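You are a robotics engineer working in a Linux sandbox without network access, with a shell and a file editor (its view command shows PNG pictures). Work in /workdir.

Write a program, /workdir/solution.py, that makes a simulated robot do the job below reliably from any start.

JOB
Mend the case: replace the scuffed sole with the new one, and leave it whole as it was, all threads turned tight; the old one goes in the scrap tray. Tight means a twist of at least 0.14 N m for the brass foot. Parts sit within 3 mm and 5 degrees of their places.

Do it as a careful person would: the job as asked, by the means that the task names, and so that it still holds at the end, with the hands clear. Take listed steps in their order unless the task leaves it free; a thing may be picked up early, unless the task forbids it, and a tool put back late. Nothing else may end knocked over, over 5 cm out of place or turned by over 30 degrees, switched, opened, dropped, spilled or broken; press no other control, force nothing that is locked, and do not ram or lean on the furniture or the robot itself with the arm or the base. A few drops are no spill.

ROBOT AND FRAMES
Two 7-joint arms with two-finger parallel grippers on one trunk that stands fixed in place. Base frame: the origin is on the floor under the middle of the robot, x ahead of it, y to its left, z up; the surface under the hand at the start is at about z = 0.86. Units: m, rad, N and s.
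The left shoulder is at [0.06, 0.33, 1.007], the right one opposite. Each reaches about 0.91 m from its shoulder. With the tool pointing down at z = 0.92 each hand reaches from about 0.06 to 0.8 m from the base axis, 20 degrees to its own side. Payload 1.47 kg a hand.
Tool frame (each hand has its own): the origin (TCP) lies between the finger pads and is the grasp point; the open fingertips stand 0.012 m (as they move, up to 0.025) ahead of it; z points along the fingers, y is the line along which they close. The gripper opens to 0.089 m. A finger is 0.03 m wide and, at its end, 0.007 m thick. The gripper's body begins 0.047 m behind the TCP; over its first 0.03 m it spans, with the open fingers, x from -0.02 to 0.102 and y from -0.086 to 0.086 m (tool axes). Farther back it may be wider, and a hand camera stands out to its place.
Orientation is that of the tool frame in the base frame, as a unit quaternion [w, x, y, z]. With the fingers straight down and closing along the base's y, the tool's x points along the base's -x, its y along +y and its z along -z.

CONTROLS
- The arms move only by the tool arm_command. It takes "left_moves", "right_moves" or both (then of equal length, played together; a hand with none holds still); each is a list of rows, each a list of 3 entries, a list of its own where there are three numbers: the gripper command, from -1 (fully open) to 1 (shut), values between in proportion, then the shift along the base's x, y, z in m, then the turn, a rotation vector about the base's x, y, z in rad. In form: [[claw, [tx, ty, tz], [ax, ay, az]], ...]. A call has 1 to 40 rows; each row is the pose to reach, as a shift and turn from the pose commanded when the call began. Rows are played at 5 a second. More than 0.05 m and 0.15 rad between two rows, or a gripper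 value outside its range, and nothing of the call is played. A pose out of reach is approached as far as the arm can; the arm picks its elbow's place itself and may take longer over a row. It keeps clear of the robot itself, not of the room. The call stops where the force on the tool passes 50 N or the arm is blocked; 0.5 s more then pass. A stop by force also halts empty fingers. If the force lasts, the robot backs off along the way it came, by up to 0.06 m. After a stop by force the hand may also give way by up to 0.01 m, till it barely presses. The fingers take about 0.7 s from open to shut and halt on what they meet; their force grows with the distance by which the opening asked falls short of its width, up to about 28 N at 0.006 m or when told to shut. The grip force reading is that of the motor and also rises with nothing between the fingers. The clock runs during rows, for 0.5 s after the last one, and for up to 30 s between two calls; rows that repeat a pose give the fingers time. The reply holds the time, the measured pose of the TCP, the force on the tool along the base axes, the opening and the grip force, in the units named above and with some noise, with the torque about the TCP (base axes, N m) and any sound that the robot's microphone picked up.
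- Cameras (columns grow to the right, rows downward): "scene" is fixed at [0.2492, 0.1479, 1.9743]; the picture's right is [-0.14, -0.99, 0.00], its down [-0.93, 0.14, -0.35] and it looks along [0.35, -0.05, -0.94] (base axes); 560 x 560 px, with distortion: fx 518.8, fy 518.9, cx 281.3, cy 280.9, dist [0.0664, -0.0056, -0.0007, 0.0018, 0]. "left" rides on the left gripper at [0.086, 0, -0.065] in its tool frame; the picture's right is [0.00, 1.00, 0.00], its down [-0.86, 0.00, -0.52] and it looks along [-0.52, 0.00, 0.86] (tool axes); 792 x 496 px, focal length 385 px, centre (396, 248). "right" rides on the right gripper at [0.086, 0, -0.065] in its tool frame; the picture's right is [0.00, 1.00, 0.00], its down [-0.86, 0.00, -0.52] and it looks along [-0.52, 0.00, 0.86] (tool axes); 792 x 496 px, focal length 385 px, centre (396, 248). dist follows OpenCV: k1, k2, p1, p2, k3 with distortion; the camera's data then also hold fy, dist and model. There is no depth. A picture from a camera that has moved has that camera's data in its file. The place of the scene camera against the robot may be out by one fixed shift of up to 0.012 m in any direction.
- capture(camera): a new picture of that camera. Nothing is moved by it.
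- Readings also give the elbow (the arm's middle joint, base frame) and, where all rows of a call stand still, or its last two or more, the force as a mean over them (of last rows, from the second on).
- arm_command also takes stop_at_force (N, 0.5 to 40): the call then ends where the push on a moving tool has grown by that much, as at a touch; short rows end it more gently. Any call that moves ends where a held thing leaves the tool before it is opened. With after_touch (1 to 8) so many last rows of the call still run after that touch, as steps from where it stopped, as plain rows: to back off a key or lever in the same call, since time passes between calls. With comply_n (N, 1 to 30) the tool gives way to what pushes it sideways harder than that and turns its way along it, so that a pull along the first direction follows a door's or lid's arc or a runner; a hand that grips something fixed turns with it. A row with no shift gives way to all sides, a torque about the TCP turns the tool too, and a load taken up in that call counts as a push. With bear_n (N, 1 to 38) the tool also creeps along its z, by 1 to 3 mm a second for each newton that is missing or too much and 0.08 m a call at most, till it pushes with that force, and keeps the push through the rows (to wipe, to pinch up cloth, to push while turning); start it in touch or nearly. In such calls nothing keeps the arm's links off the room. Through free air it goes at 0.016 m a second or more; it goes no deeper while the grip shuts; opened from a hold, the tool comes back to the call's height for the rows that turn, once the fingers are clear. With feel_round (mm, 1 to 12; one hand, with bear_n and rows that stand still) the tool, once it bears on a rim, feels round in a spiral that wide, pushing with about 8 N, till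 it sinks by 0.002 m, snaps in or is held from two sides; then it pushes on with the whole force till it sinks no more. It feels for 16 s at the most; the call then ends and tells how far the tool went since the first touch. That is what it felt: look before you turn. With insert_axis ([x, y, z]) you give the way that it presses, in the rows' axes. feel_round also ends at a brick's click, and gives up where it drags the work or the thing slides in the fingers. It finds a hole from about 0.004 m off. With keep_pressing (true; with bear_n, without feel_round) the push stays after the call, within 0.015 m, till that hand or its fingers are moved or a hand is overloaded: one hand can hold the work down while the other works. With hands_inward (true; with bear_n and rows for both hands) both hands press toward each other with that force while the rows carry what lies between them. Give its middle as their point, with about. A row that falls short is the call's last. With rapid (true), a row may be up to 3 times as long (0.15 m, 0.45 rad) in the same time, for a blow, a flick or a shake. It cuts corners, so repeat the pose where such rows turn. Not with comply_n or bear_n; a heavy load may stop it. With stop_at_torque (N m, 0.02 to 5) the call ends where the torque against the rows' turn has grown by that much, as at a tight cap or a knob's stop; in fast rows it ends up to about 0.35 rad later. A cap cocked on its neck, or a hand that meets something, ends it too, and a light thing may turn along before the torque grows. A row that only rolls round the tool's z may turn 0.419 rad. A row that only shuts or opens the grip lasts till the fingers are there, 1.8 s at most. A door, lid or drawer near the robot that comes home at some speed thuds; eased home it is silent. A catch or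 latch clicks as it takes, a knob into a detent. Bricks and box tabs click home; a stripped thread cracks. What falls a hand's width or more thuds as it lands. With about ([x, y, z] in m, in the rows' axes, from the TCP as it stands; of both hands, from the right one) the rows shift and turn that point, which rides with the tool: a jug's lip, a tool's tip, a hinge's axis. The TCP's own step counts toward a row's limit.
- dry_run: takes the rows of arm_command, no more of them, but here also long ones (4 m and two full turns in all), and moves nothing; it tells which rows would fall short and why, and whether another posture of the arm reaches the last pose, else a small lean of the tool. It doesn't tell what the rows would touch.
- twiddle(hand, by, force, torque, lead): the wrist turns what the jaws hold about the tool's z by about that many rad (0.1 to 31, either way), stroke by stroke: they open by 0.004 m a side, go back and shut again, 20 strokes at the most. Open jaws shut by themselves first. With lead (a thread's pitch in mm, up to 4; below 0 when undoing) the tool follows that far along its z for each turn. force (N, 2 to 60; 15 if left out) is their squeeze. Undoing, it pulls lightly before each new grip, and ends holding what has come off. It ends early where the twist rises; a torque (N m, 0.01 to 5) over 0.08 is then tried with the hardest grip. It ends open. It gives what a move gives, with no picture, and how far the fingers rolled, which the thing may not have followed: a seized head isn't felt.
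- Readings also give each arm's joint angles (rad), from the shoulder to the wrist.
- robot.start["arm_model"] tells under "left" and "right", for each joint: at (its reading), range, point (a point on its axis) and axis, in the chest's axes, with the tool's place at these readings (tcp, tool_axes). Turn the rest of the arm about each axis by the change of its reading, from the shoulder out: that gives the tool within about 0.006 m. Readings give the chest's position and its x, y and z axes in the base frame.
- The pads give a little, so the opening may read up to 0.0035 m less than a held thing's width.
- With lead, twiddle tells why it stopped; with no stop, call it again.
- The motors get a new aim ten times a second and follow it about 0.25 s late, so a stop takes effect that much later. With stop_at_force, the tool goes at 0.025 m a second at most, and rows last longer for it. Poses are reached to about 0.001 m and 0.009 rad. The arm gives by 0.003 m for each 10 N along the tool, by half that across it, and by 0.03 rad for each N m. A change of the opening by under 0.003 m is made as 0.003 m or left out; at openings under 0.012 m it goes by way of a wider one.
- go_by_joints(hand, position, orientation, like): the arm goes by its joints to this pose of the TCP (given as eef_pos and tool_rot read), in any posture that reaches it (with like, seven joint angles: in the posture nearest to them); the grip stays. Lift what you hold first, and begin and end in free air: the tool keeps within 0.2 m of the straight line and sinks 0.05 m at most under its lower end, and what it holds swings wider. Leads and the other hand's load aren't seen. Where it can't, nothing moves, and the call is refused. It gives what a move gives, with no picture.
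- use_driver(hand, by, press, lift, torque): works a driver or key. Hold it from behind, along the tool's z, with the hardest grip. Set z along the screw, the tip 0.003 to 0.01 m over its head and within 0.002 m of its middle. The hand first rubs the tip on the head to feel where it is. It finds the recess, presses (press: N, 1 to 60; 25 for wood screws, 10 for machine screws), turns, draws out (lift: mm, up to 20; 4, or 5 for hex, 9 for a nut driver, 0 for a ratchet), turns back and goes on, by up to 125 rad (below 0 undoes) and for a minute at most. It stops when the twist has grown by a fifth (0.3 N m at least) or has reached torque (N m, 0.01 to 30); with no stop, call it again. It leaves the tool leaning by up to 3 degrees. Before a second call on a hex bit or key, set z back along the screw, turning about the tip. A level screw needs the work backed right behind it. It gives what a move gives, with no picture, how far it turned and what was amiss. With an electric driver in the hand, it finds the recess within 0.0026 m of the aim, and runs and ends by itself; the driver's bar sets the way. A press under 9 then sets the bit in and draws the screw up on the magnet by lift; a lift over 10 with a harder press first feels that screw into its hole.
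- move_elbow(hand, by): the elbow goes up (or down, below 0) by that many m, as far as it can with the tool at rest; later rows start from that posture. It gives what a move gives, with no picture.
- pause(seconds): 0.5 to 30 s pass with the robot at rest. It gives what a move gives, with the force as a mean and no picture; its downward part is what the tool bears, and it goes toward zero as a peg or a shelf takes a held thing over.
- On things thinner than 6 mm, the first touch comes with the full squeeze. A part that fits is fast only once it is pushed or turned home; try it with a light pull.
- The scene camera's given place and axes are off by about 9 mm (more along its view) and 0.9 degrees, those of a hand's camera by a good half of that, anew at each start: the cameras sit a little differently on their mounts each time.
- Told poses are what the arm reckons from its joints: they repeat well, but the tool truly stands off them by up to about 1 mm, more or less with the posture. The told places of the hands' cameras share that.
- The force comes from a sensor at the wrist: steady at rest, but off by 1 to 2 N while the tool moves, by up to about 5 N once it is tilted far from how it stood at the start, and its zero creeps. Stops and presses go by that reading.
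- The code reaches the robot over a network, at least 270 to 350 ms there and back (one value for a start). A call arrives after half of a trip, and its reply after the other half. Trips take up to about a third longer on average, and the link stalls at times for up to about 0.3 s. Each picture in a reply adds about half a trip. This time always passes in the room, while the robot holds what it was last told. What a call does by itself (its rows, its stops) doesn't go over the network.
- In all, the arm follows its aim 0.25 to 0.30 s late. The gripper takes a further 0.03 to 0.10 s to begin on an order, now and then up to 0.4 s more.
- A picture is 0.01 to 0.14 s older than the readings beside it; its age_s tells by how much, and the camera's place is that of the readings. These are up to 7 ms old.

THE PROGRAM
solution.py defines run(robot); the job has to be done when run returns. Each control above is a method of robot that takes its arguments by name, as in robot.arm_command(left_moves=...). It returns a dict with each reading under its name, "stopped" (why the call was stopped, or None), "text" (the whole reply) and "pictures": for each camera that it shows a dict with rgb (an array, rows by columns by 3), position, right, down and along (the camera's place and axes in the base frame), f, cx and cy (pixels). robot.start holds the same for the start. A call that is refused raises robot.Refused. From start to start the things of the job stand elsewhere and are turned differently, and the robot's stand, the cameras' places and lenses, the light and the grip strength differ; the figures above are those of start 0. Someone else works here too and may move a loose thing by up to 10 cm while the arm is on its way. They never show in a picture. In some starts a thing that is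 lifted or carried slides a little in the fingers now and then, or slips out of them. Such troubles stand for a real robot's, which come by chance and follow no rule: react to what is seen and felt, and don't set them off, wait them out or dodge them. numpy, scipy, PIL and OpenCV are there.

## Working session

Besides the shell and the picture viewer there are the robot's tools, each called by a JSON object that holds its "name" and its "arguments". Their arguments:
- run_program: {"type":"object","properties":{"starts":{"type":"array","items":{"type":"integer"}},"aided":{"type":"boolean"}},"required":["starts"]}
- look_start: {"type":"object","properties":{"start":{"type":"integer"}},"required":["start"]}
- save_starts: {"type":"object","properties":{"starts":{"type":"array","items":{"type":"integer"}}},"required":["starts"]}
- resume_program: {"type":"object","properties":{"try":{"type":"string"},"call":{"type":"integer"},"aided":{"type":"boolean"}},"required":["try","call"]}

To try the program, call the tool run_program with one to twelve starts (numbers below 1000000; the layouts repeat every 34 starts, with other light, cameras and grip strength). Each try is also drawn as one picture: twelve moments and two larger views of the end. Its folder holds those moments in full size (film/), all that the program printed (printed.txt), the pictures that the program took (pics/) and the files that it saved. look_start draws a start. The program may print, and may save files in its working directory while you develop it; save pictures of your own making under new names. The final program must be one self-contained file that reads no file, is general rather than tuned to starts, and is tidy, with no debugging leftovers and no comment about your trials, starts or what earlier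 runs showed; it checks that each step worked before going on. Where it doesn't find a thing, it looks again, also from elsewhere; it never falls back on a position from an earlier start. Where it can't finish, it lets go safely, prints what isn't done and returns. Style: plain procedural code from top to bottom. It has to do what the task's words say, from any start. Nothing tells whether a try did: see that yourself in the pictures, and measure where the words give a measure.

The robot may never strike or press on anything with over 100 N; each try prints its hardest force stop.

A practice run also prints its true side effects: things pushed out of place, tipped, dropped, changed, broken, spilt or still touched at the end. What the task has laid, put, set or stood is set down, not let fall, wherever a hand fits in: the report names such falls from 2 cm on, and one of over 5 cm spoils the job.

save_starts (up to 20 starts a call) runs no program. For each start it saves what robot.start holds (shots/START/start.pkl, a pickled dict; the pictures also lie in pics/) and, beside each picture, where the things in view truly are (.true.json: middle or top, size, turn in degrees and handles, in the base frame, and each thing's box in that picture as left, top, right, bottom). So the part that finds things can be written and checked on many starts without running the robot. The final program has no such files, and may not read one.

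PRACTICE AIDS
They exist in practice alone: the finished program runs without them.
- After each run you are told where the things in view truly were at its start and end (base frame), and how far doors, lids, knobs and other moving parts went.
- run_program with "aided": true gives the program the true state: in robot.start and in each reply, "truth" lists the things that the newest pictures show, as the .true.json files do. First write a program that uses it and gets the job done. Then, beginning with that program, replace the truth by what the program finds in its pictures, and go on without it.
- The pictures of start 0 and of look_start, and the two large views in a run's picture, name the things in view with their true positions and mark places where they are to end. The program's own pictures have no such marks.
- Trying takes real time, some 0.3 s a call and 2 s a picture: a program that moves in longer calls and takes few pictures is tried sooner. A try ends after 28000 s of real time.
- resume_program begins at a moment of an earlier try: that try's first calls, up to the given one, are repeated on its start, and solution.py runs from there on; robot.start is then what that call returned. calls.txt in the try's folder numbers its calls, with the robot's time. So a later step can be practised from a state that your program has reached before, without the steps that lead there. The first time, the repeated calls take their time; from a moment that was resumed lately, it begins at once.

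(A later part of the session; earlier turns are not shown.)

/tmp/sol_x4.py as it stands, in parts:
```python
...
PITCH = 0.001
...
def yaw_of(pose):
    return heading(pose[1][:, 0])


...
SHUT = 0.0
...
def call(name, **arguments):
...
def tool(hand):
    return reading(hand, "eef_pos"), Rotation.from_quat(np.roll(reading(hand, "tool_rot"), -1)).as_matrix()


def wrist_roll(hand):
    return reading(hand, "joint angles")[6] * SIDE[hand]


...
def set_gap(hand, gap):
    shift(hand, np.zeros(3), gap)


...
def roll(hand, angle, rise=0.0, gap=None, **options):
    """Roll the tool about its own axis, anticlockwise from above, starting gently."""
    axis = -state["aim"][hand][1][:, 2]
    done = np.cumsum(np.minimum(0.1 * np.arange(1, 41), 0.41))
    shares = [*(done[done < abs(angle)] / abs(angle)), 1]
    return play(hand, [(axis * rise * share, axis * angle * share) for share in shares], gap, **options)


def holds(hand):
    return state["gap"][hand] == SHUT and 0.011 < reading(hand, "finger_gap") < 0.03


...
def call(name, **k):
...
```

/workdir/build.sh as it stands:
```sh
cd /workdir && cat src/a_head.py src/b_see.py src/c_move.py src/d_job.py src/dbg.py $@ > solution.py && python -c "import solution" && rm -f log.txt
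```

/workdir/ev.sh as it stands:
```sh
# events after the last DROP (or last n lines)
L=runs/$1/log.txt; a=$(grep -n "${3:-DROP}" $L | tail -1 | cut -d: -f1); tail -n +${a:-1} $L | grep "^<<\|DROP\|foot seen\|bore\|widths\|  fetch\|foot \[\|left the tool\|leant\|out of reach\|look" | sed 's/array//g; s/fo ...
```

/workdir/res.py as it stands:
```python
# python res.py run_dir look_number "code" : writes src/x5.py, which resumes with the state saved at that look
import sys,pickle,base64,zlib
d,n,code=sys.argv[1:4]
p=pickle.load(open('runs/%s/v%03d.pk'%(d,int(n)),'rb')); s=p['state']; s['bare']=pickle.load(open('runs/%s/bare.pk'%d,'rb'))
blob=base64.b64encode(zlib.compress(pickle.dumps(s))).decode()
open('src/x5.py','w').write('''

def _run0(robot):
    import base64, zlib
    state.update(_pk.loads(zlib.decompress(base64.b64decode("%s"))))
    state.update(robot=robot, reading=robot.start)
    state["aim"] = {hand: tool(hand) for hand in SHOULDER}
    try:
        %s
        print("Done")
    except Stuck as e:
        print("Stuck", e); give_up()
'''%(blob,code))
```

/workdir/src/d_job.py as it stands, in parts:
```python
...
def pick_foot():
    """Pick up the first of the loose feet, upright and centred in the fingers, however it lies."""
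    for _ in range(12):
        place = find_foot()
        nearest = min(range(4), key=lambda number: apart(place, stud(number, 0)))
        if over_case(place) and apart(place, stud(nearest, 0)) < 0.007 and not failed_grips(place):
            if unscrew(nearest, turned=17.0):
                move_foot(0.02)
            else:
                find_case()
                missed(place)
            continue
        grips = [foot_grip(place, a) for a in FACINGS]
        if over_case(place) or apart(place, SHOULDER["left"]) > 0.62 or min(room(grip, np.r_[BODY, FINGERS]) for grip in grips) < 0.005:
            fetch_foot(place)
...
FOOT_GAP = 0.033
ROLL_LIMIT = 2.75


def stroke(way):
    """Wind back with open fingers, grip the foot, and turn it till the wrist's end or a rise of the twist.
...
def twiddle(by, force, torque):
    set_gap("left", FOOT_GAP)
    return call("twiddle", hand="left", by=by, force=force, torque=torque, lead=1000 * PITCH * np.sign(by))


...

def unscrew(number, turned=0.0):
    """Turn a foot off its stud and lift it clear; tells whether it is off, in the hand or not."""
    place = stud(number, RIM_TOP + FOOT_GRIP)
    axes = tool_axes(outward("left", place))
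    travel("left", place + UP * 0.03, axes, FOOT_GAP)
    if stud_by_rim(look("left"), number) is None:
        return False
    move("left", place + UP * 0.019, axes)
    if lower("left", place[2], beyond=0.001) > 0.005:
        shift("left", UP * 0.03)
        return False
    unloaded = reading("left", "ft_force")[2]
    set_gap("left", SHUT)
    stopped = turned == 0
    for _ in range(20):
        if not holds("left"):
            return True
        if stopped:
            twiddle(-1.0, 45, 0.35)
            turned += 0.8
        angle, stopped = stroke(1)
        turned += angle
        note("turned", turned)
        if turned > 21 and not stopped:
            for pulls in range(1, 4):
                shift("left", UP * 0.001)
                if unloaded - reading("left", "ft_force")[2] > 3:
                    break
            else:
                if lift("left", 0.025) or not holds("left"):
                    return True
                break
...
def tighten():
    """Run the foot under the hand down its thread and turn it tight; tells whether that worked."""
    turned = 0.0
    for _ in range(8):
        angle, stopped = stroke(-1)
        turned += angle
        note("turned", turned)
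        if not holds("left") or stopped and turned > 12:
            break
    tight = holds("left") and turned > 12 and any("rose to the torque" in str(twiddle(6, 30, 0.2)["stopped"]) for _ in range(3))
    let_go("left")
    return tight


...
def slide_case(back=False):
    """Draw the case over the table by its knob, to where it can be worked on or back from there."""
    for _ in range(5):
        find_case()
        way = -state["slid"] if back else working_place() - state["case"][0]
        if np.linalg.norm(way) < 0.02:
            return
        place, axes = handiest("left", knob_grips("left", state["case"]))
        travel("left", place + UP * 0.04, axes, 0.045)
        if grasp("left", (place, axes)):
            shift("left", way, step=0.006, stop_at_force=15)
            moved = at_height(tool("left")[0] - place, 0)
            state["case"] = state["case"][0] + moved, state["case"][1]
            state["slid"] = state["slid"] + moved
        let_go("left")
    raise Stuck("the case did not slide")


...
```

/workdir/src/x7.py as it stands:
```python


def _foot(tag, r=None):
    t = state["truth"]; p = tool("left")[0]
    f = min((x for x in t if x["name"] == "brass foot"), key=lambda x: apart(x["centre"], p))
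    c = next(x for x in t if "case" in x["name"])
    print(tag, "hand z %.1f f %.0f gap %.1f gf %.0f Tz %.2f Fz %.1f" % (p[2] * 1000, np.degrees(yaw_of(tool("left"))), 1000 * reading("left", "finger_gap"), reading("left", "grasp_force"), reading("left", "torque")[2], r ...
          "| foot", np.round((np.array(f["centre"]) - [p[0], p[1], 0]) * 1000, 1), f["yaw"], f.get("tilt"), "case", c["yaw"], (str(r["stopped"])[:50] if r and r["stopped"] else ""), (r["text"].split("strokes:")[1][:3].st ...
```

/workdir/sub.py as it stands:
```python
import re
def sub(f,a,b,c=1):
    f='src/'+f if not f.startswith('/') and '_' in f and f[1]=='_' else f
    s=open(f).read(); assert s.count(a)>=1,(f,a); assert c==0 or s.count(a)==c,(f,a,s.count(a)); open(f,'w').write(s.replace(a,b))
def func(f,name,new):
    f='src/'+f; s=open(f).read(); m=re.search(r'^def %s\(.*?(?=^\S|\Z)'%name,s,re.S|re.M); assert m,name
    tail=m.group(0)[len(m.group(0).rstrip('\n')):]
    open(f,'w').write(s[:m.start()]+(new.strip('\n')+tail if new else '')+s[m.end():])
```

```bash
cd /workdir && fl() { sed 's/{.*} //; s/stopped in row \([0-9]*\) (left hand)/R\1/; s/; the commanded.*//; s/ j=[^ ]*//; s/ l=[^ ]*//; s/: the torque grew.*/ TQ/; s/new [^;]*; //; s/rim [^;]*; //; s/; scu.*//; s/foot \([0-9]* [-0-9]* [0-9]*\)/F \1/g' | cut -c1-175; }; L=runs/027_start3090/log.txt; a=$(grep -n "^>> unscrew" $L | sed -n 3p | cut -d: -f1); tail -n +$((a-16)) $L | head -16 | fl | grep -v "^>>"; tail -n +$a $L | grep "torque': 0.12\|^<<\|_force': [94]" | fl | sed -n '1,4p;19,40p' | sed 's/ l [0-9]*r \[[^>]*>//'
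```

```text
#86 t=190.2 l 15r [0.26 [0. 0. 0.] -0.6 -0.2 -303.0] -> p=[ 573.5   17.  1001.1] f=175.53 F=[0.0, -0.5, -0.1] T=[0.06, 0.01, 0.0] gap=0.0328 gf=0  
#87 t=191.6 l 2r [1.00 [0. 0. 0.] 0.0 0.0 0.0] -> p=[ 573.4   16.8 1001.2] f=175.64 F=[0.1, -1.0, 0.1] T=[0.08, -0.01, -0.01] gap=0.0218 gf=28  
#88 t=195.5 l 15r [1.00 [0.  0.  0.8] 0.8 0.6 302.9]-> p=[ 572.6   16.6 1001.6] f=118.41 F=[-0.2, -0.1, 0.0] T=[0.02, -0.03, 0.0] gap=0.0218 gf=27  
     turned 22.020279643960507
#89 t=196.9 l 2r [1.00 [0. 0. 1.] 0.0 0.0 0.0] -> p=[ 572.6   16.6 1002.7] f=118.25 F=[-0.3, -0.3, -0.4] T=[0.05, -0.05, 0.0] gap=0.0218 gf=28  
#90 t=198.2 l 2r [1.00 [0. 0. 1.] 0.0 0.0 0.0] -> p=[ 572.6   16.5 1004.3] f=118.25 F=[-0.3, -0.3, -0.4] T=[0.04, -0.03, 0.0] gap=0.0218 gf=28  
#91 t=199.4 l 2r [1.00 [0. 0. 1.] 0.0 0.0 0.0] -> p=[ 572.6   16.5 1004.9] f=118.25 F=[-0.4, -0.4, -0.6] T=[0.06, -0.05, 0.0] gap=0.0218 gf=28  
#92 t=201.1 l 10r [1.00 [ 0.  0. 25.] 0.0 0.0 0.0]-> p=[ 572.7   16.5 1018.2] f=118.25 F=[-0.1, -0.1, 0.0] T=[0.01, 0.0, 0.0] gap=0.0000 gf=22 R5: the held thing left the tool
<< unscrew True case 532 105 920 -98/0; F 445 385 868 1/0; F 479 29 980 -98/0; F 595 179 980 -98/0; F 573 16 983 81/0
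#93 t=202.8 l 2r [0.19 [0. 0. 0.] 0.0 0.0 0.0] -> p=[ 572.7   16.5 1017.9] f=118.25 F=[-0.2, -0.2, 0.0] T=[0.03, -0.02, 0.0] gap=0.0359 gf=0  
#94 t=204.5 l 4r [0.19 [ 0.   0.2 40. ] 0.0 0.0 0.0] -> p=[ 572.5   16.5 1057.8] f=118.25 F=[-0.1, -0.5, -0.2] T=[0.07, -0.01, 0.0] gap=0.0359 gf=0  
#95 t=207.6 l 11r [-0.35 [ 0.1 -0.2 -8.1] -0.0 0.4 174.0] -> p=[ 572.8   16.  1049.9] f=-67.83 F=[-0.2, -0.6, 0.2] T=[0.1, -0.03, 0.0] gap=0.0601 gf=0  
#96 look left look<find_foot<pick_foot
     foot seen [570.1  22.  965. ]
#101 t=214.9 p=[573.1  16.2 999.1] f=-31.32 F=[-0.1, -0.2, 0.1] T=[0.03, -0.01, 0.0] gap=0.0328 gf=0  
#106 t=223.4 p=[572.8  16.4 999.2] f=172.43 F=[-0.6, -0.9, 0.2] T=[0.08, -0.01, -0.01] gap=0.0215 gf=28 R3 TQ
#112 t=237.8 p=[572.5  16.5 999.7] f=165.64 F=[-0.4, -0.3, 0.2] T=[0.1, -0.04, 0.0] gap=0.0218 gf=28 R2 TQ
#118 t=253.1 p=[572.7  16.3 999.8] f=164.71 F=[-0.4, 0.0, 0.0] T=[0.08, -0.07, -0.01] gap=0.0218 gf=28 R2 TQ
#208 t=480.9 p=[ 572.7   15.6 1002.1] f=164.94 F=[-0.5, -0.4, 0.5] T=[0.1, -0.04, 0.01] gap=0.0218 gf=28 R2 TQ
#214 t=496.1 p=[ 572.5   15.1 1002.6] f=164.71 F=[-0.4, -0.1, 0.7] T=[0.04, -0.01, 0.01] gap=0.0218 gf=28 R2 TQ
#220 t=511.1 p=[ 572.5   14.9 1002.8] f=164.13 F=[0.3, 0.1, 0.7] T=[0.03, 0.05, 0.0] gap=0.0218 gf=28 R2 TQ
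<< unscrew False case 533 103 920 -98/0; F 445 385 868 1/0; F 478 28 980 -98/0; F 596 177 980 -98/0; F 572 15 983 78/0
#232 t=532.6 p=[573.8  29.  992.5] f=67.38 F=[-0.5, -0.1, 1.7] T=[0.12, 0.02, 0.01] gap=0.0398 gf=0 R13: the force on the tool c
#235 t=536.9 p=[574.1  29.  996.9] f=68.28 F=[-0.6, -0.2, 1.8] T=[-0.12, -0.09, 0.33] gap=0.0238 gf=28 R3: the force on the tool chang
#236 t=538.2 p=[574.6  28.9 996.9] f=67.54 F=[-0.7, -0.7, 5.3] T=[-0.21, -0.16, 0.36] gap=0.0238 gf=28  
<< fetch_foot  case 542 108 920 -106/0; F 445 385 868 1/0; F 478 41 980 -106/0; F 615 172 980 -106/0; F 569 15 983 73/0
#247 t=556.5 p=[574.7  28.  994.3] f=44.67 F=[0.1, 0.3, 1.4] T=[0.03, 0.0, 0.0] gap=0.0402 gf=0 R12: the force on the tool chang
#250 t=560.9 p=[573.9  28.2 997.8] f=45.29 F=[-1.2, 0.3, -0.6] T=[0.04, -0.01, 0.19] gap=0.0230 gf=28 R3: the force on the tool change
#251 t=562.2 p=[573.9  28.2 997.8] f=45.40 F=[-0.9, 0.4, 0.3] T=[0.03, -0.02, 0.1] gap=0.0230 gf=28 R2: the force on the tool cha
<< fetch_foot  case 576 116 920 -128/0; F 445 385 868 1/0; F 491 78 980 -128/0; F 667 149 980 -128/0; F 567 19 983 53/0
#263 t=579.9 p=[571.1  15.1 997.8] f=-67.64 F=[-0.8, -0.2, 1.6] T=[0.0, -0.08, -0.01] gap=0.0402 gf=0 R10: the force on the tool
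#266 t=584.3 p=[ 571.1   15.  1001.2] f=-67.54 F=[0.9, 0.3, 0.6] T=[0.03, -0.09, -0.02] gap=0.0218 gf=28 R3: the force on the tool cha
#267 t=585.7 p=[ 571.2   14.9 1000.6] f=-67.54 F=[0.5, 0.1, 1.3] T=[0.02, -0.08, -0.02] gap=0.0218 gf=28 R3: the force on the tool
<< fetch_foot  case 577 117 920 -127/0; F 445 385 868 1/0; F 493 78 980 -127/0; F 668 151 980 -127/0; F 569 21 983 54/0
```

```bash
cd /workdir && sed -i 's/np.round((np.array(f\["centre"\]) - \[p\[0\], p\[1\], 0\]) \* 1000, 1)/round(f["centre"][2] * 1000)/' src/x7.py && python res.py 027_start3090 99 'call("pause", seconds=0.5); _foot("start"); set_gap("left", SHUT); _foot("shut"); [_foot("ccw", roll("left", 0.25)) for _ in range(2)]; [_foot("cw", roll("left", -0.6)) for _ in range(3)]; [_foot("ccw", roll("left", 0.6, 0.0001)) for _ in range(5)]; [_foot("up", shift("left", 0.001*UP)) for _ in range(3)]' && sh build.sh src/x7.py src/x5.py; grep "^#99 " runs/027_start3090/log.txt
```

```text
#99 look left look<unscrew<g
```

{"name": "resume_program", "arguments": {"try": "027_start3090", "call": 101, "aided": true}}

```text
start 3090: the program ran to its end; ended at 236 s after 15 calls; force stops 0; side effects: vanity foot is still touched; picture: runs/030_start3090/film.png
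truly, at the start (base frame, m): green vanity case middle [0.532, 0.105, 0.92], turned -98.0 degrees; new sole middle [0.733, 0.475, 0.882], turned 26.0 degrees; guard rim middle [0.537, 0.105, 0.968], turned -98.0 degrees; brass foot middle [0.501, 0.192, 0.98], turned -98.0 degrees; brass foot middle [0.479, 0.03, 0.98], turned -98.0 degrees; brass foot middle [0.595, 0.18, 0.98], turned -98.0 degrees; brass foot middle [0.573, 0.017, 0.98], turned -98.0 degrees; scuffed sole middle [0.537, 0.105, 0.974], turned -98.0 degrees; scrap tray top [0.548, -0.21, 0.863], turned -100.0 degrees; scrap tray middle [0.548, -0.21, 0.875], turned -100.0 degrees
truly, at the end (base frame, m): green vanity case middle [0.532, 0.104, 0.92], turned -98.0 degrees; new sole middle [0.733, 0.475, 0.882], turned 26.0 degrees; guard rim middle [0.537, 0.104, 0.968], turned -98.0 degrees; brass foot middle [0.445, 0.385, 0.868], turned 1.0 degrees; brass foot middle [0.479, 0.029, 0.98], turned -98.0 degrees; brass foot middle [0.595, 0.179, 0.98], turned -98.0 degrees; brass foot middle [0.573, 0.016, 0.986], turned 152.0 degrees; scuffed sole middle [0.537, 0.104, 0.974], turned -98.0 degrees; scrap tray top [0.548, -0.21, 0.863], turned -100.0 degrees; scrap tray middle [0.548, -0.21, 0.875], turned -100.0 degrees; repair leaflet middle [0.988, 0.022, 0.993], turned -90.0 degrees
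start hand z 999.1 f -31 gap 32.8 gf 0 Tz 0.00 Fz 0.2 | foot 983 81.0 0 case -98.0  
shut hand z 999.1 f -31 gap 21.5 gf 28 Tz -0.01 Fz 0.2 | foot 983 81.0 0 case -98.0  
ccw hand z 999.0 f -18 gap 21.5 gf 28 Tz -0.29 Fz 0.0 | foot 983 83.0 0 case -98.0  
ccw hand z 999.0 f -3 gap 21.8 gf 28 Tz -0.16 Fz -0.2 | foot 983 83.0 0 case -98.0  
cw hand z 998.9 f -37 gap 21.8 gf 28 Tz 0.00 Fz 0.0 | foot 983 48.0 0 case -98.0  
cw hand z 998.8 f -71 gap 21.8 gf 28 Tz 0.00 Fz 0.1 | foot 983 14.0 0 case -98.0  
cw hand z 998.6 f -106 gap 21.8 gf 28 Tz -0.02 Fz 0.0 | foot 983 -20.0 0 case -98.0  
ccw hand z 998.7 f -72 gap 21.8 gf 28 Tz 0.02 Fz -0.1 | foot 983 14.0 0 case -98.0  
ccw hand z 998.9 f -37 gap 21.8 gf 28 Tz -0.03 Fz 0.2 | foot 983 49.0 0 case -98.0  
ccw hand z 998.9 f -3 gap 21.8 gf 28 Tz 0.00 Fz 0.0 | foot 983 83.0 0 case -98.0  
ccw hand z 999.0 f 32 gap 21.8 gf 28 Tz 0.00 Fz 0.0 | foot 983 118.0 0 case -98.0  
ccw hand z 999.0 f 66 gap 21.8 gf 28 Tz -0.01 Fz 0.3 | foot 983 152.0 0 case -98.0  
up hand z 1000.1 f 66 gap 21.8 gf 28 Tz -0.01 Fz -0.3 | foot 984 152.0 0 case -98.0  
up hand z 1001.0 f 66 gap 21.8 gf 28 Tz -0.01 Fz -0.3 | foot 985 152.0 0 case -98.0  
up hand z 1002.6 f 66 gap 21.8 gf 28 Tz 0.00 Fz -0.3 | foot 986 152.0 0 case -98.0  
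Done
```

```bash
cd /workdir && python - <<'E'
from sub import *
f='d_job.py'
func(f,'stroke','''def stroke(way, back=ROLL_LIMIT):
    """Wind back with open fingers, grip the foot, and turn it till the wrist's end or a rise of the twist.

    Returns how far it was turned, and whether the twist stopped it."""
    if abs(way * back + wrist_roll("left")) > 0.3:
        set_gap("left", FOOT_GAP)
        roll("left", -way * back - wrist_roll("left"))
    set_gap("left", SHUT)
    start = yaw_of(tool("left"))
    angle = way * ROLL_LIMIT - wrist_roll("left")
    reply = roll("left", angle, PITCH * angle / (2 * np.pi), stop_at_torque=0.12)
    return (way * (yaw_of(tool("left")) - start) + 0.2) % (2 * np.pi) - 0.2, reply["stopped"]
''')
func(f,'twiddle','''def turns_tight():
    """Twist the foot on with a measured torque, well over what counts as tight; tells whether it held against that."""
    set_gap("left", FOOT_GAP)
    reply = call("twiddle", hand="left", by=6, force=30, torque=0.2, lead=1000 * PITCH)
    return "rose to the torque" in str(reply["stopped"])
''')
sub(f,'any("rose to the torque" in str(twiddle(6, 30, 0.2)["stopped"]) for _ in range(3))','any(turns_tight() for _ in range(3))',1)
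sub(f,'def unscrew(number, turned=0.0):','def unscrew(number, fell_back=False):',1)
sub(f,'''    stopped = turned == 0
    for _ in range(20):
        if not holds("left"):
            return True
        if stopped:
            twiddle(-1.0, 45, 0.35)
            turned += 0.8
''','''    turned, stopped = THREAD * fell_back, True
    for _ in range(12):
        if not holds("left"):
            return True
        if stopped and turned < 12:
            roll("left", min(1.0, ROLL_LIMIT - wrist_roll("left")))
        elif stopped:
            # A foot that has dropped onto the start of its thread only turns out after it has been turned in.
            turned = THREAD - stroke(-1, back=0)[0]
''',1)
sub(f,'if turned > 21 and not stopped:','if turned > THREAD + 1 and not stopped:',1)
sub(f,'ROLL_LIMIT = 2.75\n','ROLL_LIMIT = 2.75\nTHREAD = 19.0  # the turn from the start of the thread to tight\n',1)
sub(f,'unscrew(nearest, turned=17.0)','unscrew(nearest, fell_back=True)',1)
sub(f,'''    for _ in range(5):
        slide_case()
        if unscrew(number):''','''    for attempt in range(5):
        slide_case()
        if unscrew(number, fell_back=attempt > 2):''',1)
E
sh build.sh && python lint.py; sh ev.sh 027_start3060 12; echo; sh ev.sh 027_start3065 10; echo; sh ev.sh 027_start3091 12
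```

```text
unused local t in call
DROP 1 [534. 173. 860.] 0.8
#157 foot seen [491.2 211.9 860. ]
#159 foot seen [491.  211.9 860. ]
fetch 68.0 -0.37 0.026 0.019
#170 find<find_case
<< fetch_foot   F 491 211 868 44/0; F 463 -16 980 -104/0; F 595 121 980 -104/0; F 300 445 868 -17/0
#172 foot seen [490.7 212.  860. ]
fetch 90.0 -0.37 0.033 0.02
#183 find<find_case
<< fetch_foot   F 491 211 868 44/0; F 463 -16 980 -104/0; F 595 121 980 -104/0; F 300 445 868 -17/0
#185 foot seen [490.6 212.5 860. ]
fetch 112.0 -0.37 0.03 0.014

DROP 0 [477. 184. 860.] 0.55
#134 foot seen [454.6 215.5 860. ]
#136 foot seen [454.2 216.4 860. ]
fetch 112.0 -0.37 0.034 0.022
#147 find<find_case
<< fetch_foot   F 454 214 868 99/0; F 519 -4 980 -66/0; F 541 185 980 -66/0; F 329 435 868 11/0
#149 foot seen [454.3 215.7 860. ]
fetch 90.0 -0.37 0.006 0.012
#160 find<find_case
<< fetch_foot   F 454 214 868 99/0; F 519 -4 980 -66/0; F 541 185 980 -66/0; F 329 435 868 11/0

DROP 4 [519. 183. 860.] 0.94
#561 foot seen [521.8 227.5 860. ]
#563 foot seen [521.8 228.4 860. ]
fetch 112.0 -0.37 0.032 0.02
#574 find<find_case
<< fetch_foot   F 521 226 868 -80/0; F 495 -26 980 -67/0; F 520 162 980 -67/0; F 435 540 868 14/0
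#576 foot seen [521.  227.8 860. ]
fetch 90.0 -0.37 0.019 0.018
#587 find<find_case
<< fetch_foot   F 521 226 868 -80/0; F 495 -26 980 -67/0; F 520 162 980 -67/0; F 435 540 868 14/0
#589 foot seen [521.5 227.7 860. ]
fetch 67.0 -0.2 0.015 0.011
```

```bash
cd /workdir && wc -l src/*.py && cat src/a_head.py && cat src/c_move.py
```

```text
   87 src/a_head.py
  443 src/b_see.py
  178 src/c_move.py
  969 src/d_job.py
   55 src/dbg.py
   32 src/x1.py
   33 src/x2.py
   13 src/x3.py
   32 src/x4.py
   12 src/x5.py
    4 src/x6.py
    8 src/x7.py
   44 src/x_collect.py
 1910 total
"""Replace the scuffed sole of the case: feet off, rim off, soles swapped, rim on, feet tight."""
from contextlib import suppress

import cv2
import numpy as np
from scipy.optimize import least_squares
from scipy.spatial.transform import Rotation

# Sizes of the parts, in metres.
TABLE = 0.86
CASE_TOP = TABLE + 0.100
SOLE_TOP = CASE_TOP + 0.005
RIM_TOP = SOLE_TOP + 0.007
STUD_TOP = CASE_TOP + 0.020
BOARD_TOP = TABLE + 0.008
TRAY_FLOOR = TABLE + 0.003
HALF = np.array([0.103, 0.0605])
WINDOW = np.array([0.0879, 0.038])
CASE_HALF = np.array([0.112, 0.07])
TRAY_HALF = np.array([0.135, 0.095])
STUDS = np.array([[0.082, 0.0475, 0], [-0.082, -0.0475, 0], [-0.082, 0.0475, 0], [0.082, -0.0475, 0]])
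BAR = 0.0492
GRIP_WIDTH = 0.022
PITCH = 0.001

WOOD = np.array([180.0, 145.0, 107.0])

UP = np.array([0.0, 0.0, 1.0])
DOWN = np.diag([1.0, -1.0, -1.0])

state = {}


class Stuck(Exception):
    """A step that did not work out, however it was tried."""


def turn(vector):
    return Rotation.from_rotvec(vector).as_matrix()


def about_z(angle):
    return turn([0, 0, angle])


def wrap(angle, period=2 * np.pi):
    return (angle + period / 2) % period - period / 2


def unit(vectors):
    return vectors / (np.linalg.norm(vectors, axis=-1, keepdims=True) + 1e-12)


def heading(vector):
    return np.arctan2(vector[1], vector[0])


def at_height(point, z):
    return np.array([point[0], point[1], z])


def apart(a, b):
    return np.hypot(a[0] - b[0], a[1] - b[1])


def compose(outer, inner):
    return outer[0] + outer[1] @ inner[0], outer[1] @ inner[1]


def inverse(pose):
    return -pose[1].T @ pose[0], pose[1].T


def yaw_of(pose):
    return heading(pose[1][:, 0])


def tilt_of(pose):
    return np.arccos(min(pose[1][2, 2], 1))


def level(pose, z, like=None):
    """The pose laid flat at a height; of its two ways round, the one nearer to another pose's."""
    yaw = yaw_of(pose) if like is None else yaw_of(like) + wrap(yaw_of(pose) - yaw_of(like), np.pi)
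    return at_height(pose[0], z), about_z(yaw)


# ---------------------------------------------------------------- moving
# A hand "faces" the way that its camera stands out; its roll is mid-range facing away from the shoulder.

SHOULDER = {"left": np.array([0.06, 0.33, 1.007]), "right": np.array([0.06, -0.33, 1.007])}
SIDE = {"left": 1, "right": -1}
WRIST_BACK = 0.286
WRIST_REACH = 0.70
OPEN = 0.089
SHUT = 0.0
TRAVEL = TABLE + 0.19


def call(name, **arguments):
    reply = getattr(state["robot"], name)(**arguments)
    if "left_eef_pos" in reply:
        state["reading"] = reply
    if "hand" in arguments:
        state["aim"][arguments["hand"]] = tool(arguments["hand"])
    return reply


def reading(hand, name):
    return np.array(state["reading"][f"{hand}_{name}"])


def tool(hand):
    return reading(hand, "eef_pos"), Rotation.from_quat(np.roll(reading(hand, "tool_rot"), -1)).as_matrix()


def wrist_roll(hand):
    return reading(hand, "joint angles")[6] * SIDE[hand]


def outward(hand, place):
    return heading(place - SHOULDER[hand])


def facing_out(hand, place, facing):
    """Of a direction and its opposite, the one that points more away from the shoulder."""
    return outward(hand, place) + wrap(facing - outward(hand, place), np.pi)


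def tool_axes(facing, lean=(0, 0, 0)):
    return turn(lean) @ about_z(facing) @ DOWN


def facing_and_lean(axes):
    sine = np.cross(-UP, axes[:, 2])
    lean = sine / np.sinc(np.arcsin(np.linalg.norm(sine)) / np.pi)
    return heading((turn(-lean) @ axes)[:, 0]), lean


def within_reach(hand, place, axes):
    """These axes, leant outward as far as the arm needs it to reach the place."""
    across = about_z(outward(hand, place))[:, 1]
    for lean in np.arange(0, 0.7, 0.02):
        leant = turn(-lean * across) @ axes
        if np.linalg.norm(place - WRIST_BACK * leant[:, 2] - SHOULDER[hand]) <= WRIST_REACH:
            break
    return leant


def play(hand, steps, gap=None, **options):
    """Play (shift, turn) rows with one hand, at this opening or at the last one."""
    if gap is not None:
        state["gap"][hand] = gap
    claw = float(np.clip(1 - 2 * state["gap"][hand] / OPEN, -1, 1))
    rows = [[claw, [float(v) for v in offset], [float(v) for v in rotation]] for offset, rotation in steps]
    reply = call("arm_command", **{f"{hand}_moves": rows}, **options)
    # Rows count from the commanded pose, which the readings only scatter round.
    place, axes = state["aim"][hand][0] + steps[-1][0], turn(steps[-1][1]) @ state["aim"][hand][1]
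    off, twist = tool(hand)[0] - place, Rotation.from_matrix(tool(hand)[1] @ axes.T).as_rotvec()
    share = 1 if reply["stopped"] or "bear_n" in options or np.linalg.norm(off) > 0.004 or np.linalg.norm(twist) > 0.04 else 0.2
    state["aim"][hand] = place + share * off, turn(share * twist) @ axes
    return reply


def move(hand, place, axes=None, gap=None, step=0.04, turn_step=0.13, **options):
    """Go straight to a pose, turning the way round that the wrist's roll allows."""
    here, here_axes = state["aim"][hand]
    facing, lean = facing_and_lean(here_axes)
    new_facing, new_lean = facing_and_lean(here_axes if axes is None else axes)
    swing = wrap(new_facing - facing)
    twist = wrist_roll(hand) + wrap(facing - outward(hand, here) - wrist_roll(hand))
    twist += swing - wrap(outward(hand, place) - outward(hand, here))
    swing += wrap(twist) - twist
    count = int(max(np.linalg.norm(place - here) / step, (abs(swing) + np.linalg.norm(new_lean - lean)) / turn_step)) + 1
    steps = []
    for s in np.arange(1, min(count, 39) + 1) / count:
        between = tool_axes(facing + s * swing, lean + s * (new_lean - lean))
        steps.append((s * (place - here), Rotation.from_matrix(between @ here_axes.T).as_rotvec()))
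    reply = play(hand, steps + steps[-1:], gap, **options)
    if count > 39 and not reply["stopped"]:
        return move(hand, place, axes, gap, step, turn_step, **options)
    return reply


def unwind(hand, limit):
    """Bring an arm whose joints have wound up back to its plain posture, well above the table."""
    joints = reading(hand, "joint angles")
    if max(abs(joints[2]), abs(joints[4])) < limit:
        return
    place, axes = tool(hand)
    place = at_height(place, max(place[2], TRAVEL + 0.045))
    axes = within_reach(hand, place, axes)
    move(hand, place, axes)
    twist = wrap(facing_and_lean(axes)[0] - outward(hand, place))
    with suppress(state["robot"].Refused):
        call("go_by_joints", hand=hand, position=place.tolist(),
             orientation=np.roll(Rotation.from_matrix(axes).as_quat(), 1).tolist(),
             like=[-SIDE[hand] * float(outward(hand, place)), 0, 0, 1.5, 0, 1.5, SIDE[hand] * float(twist)])


def fly(hand, place, axes, gap=None):
    """Move through free air, leaning where the place is far; briskly with an empty hand."""
    loaded = holds(hand)
    pace = {} if loaded else {"step": 0.08, "turn_step": 0.33, "rapid": True}
    for _ in range(3):
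        move(hand, place, within_reach(hand, place, axes), gap, **pace)
        if np.linalg.norm(tool(hand)[0] - place) < 0.008 or holds(hand) != loaded:
            return
        unwind(hand, 0.5)
    raise Stuck(f"the {hand} hand did not get to {np.round(place, 2)}")


def travel(hand, place, axes, gap=SHUT):
    """Go to a place over the top of everything on the table.

    With a load, stop where it is lost; tells whether it is still held."""
    here, here_axes = tool(hand)
    route = [(at_height(here, TRAVEL), here_axes)] * bool(here[2] < TRAVEL - 0.015)
    route += [(at_height(place, TRAVEL), axes)] * bool(place[2] < TRAVEL) + [(place, axes)]
    for leg, pose in enumerate(route):
        if gap == SHUT and not holds(hand):
            break
        if leg:
            unwind(hand, 2.0 if gap == SHUT else 1.0)
        fly(hand, *pose, gap)
    return holds(hand)


def shift(hand, by, gap=None, step=0.02, **options):
    count = int(np.linalg.norm(by) / step) + 1
    return play(hand, [(by * min(row / count, 1), (0, 0, 0)) for row in range(1, count + 2)], gap, **options)


def set_gap(hand, gap):
    shift(hand, np.zeros(3), gap)


def lower(hand, z, force=4.0, beyond=0.008, way=-UP):
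    """Go down till the tool touches, as it should at height z; returns how much higher that was."""
    start = tool(hand)[0][2]
    heights = [*np.arange(start, z + 0.005, -0.005)[1:], *np.arange(min(start, z + 0.005), z - beyond, -0.0015)[1:]]
    if heights:
        reply = play(hand, [(way / way[2] * (height - start), (0, 0, 0)) for height in heights[:40]], stop_at_force=force)
        if len(heights) > 40 and not reply["stopped"]:
            return lower(hand, z, force, beyond, way)
    return tool(hand)[0][2] - z


def roll(hand, angle, rise=0.0, gap=None, **options):
    """Roll the tool about its own axis, anticlockwise from above, starting gently."""
    axis = -state["aim"][hand][1][:, 2]
    done = np.cumsum(np.minimum(0.1 * np.arange(1, 41), 0.41))
    shares = [*(done[done < abs(angle)] / abs(angle)), 1]
    return play(hand, [(axis * rise * share, axis * angle * share) for share in shares], gap, **options)


def holds(hand):
    return state["gap"][hand] == SHUT and 0.011 < reading(hand, "finger_gap") < 0.03


def look(hand):
    picture = call("capture", camera=hand)["pictures"][hand]
    return make_view(picture, state["correction"][hand], state["gain"][hand], tool(hand), reading(hand, "finger_gap"))
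```

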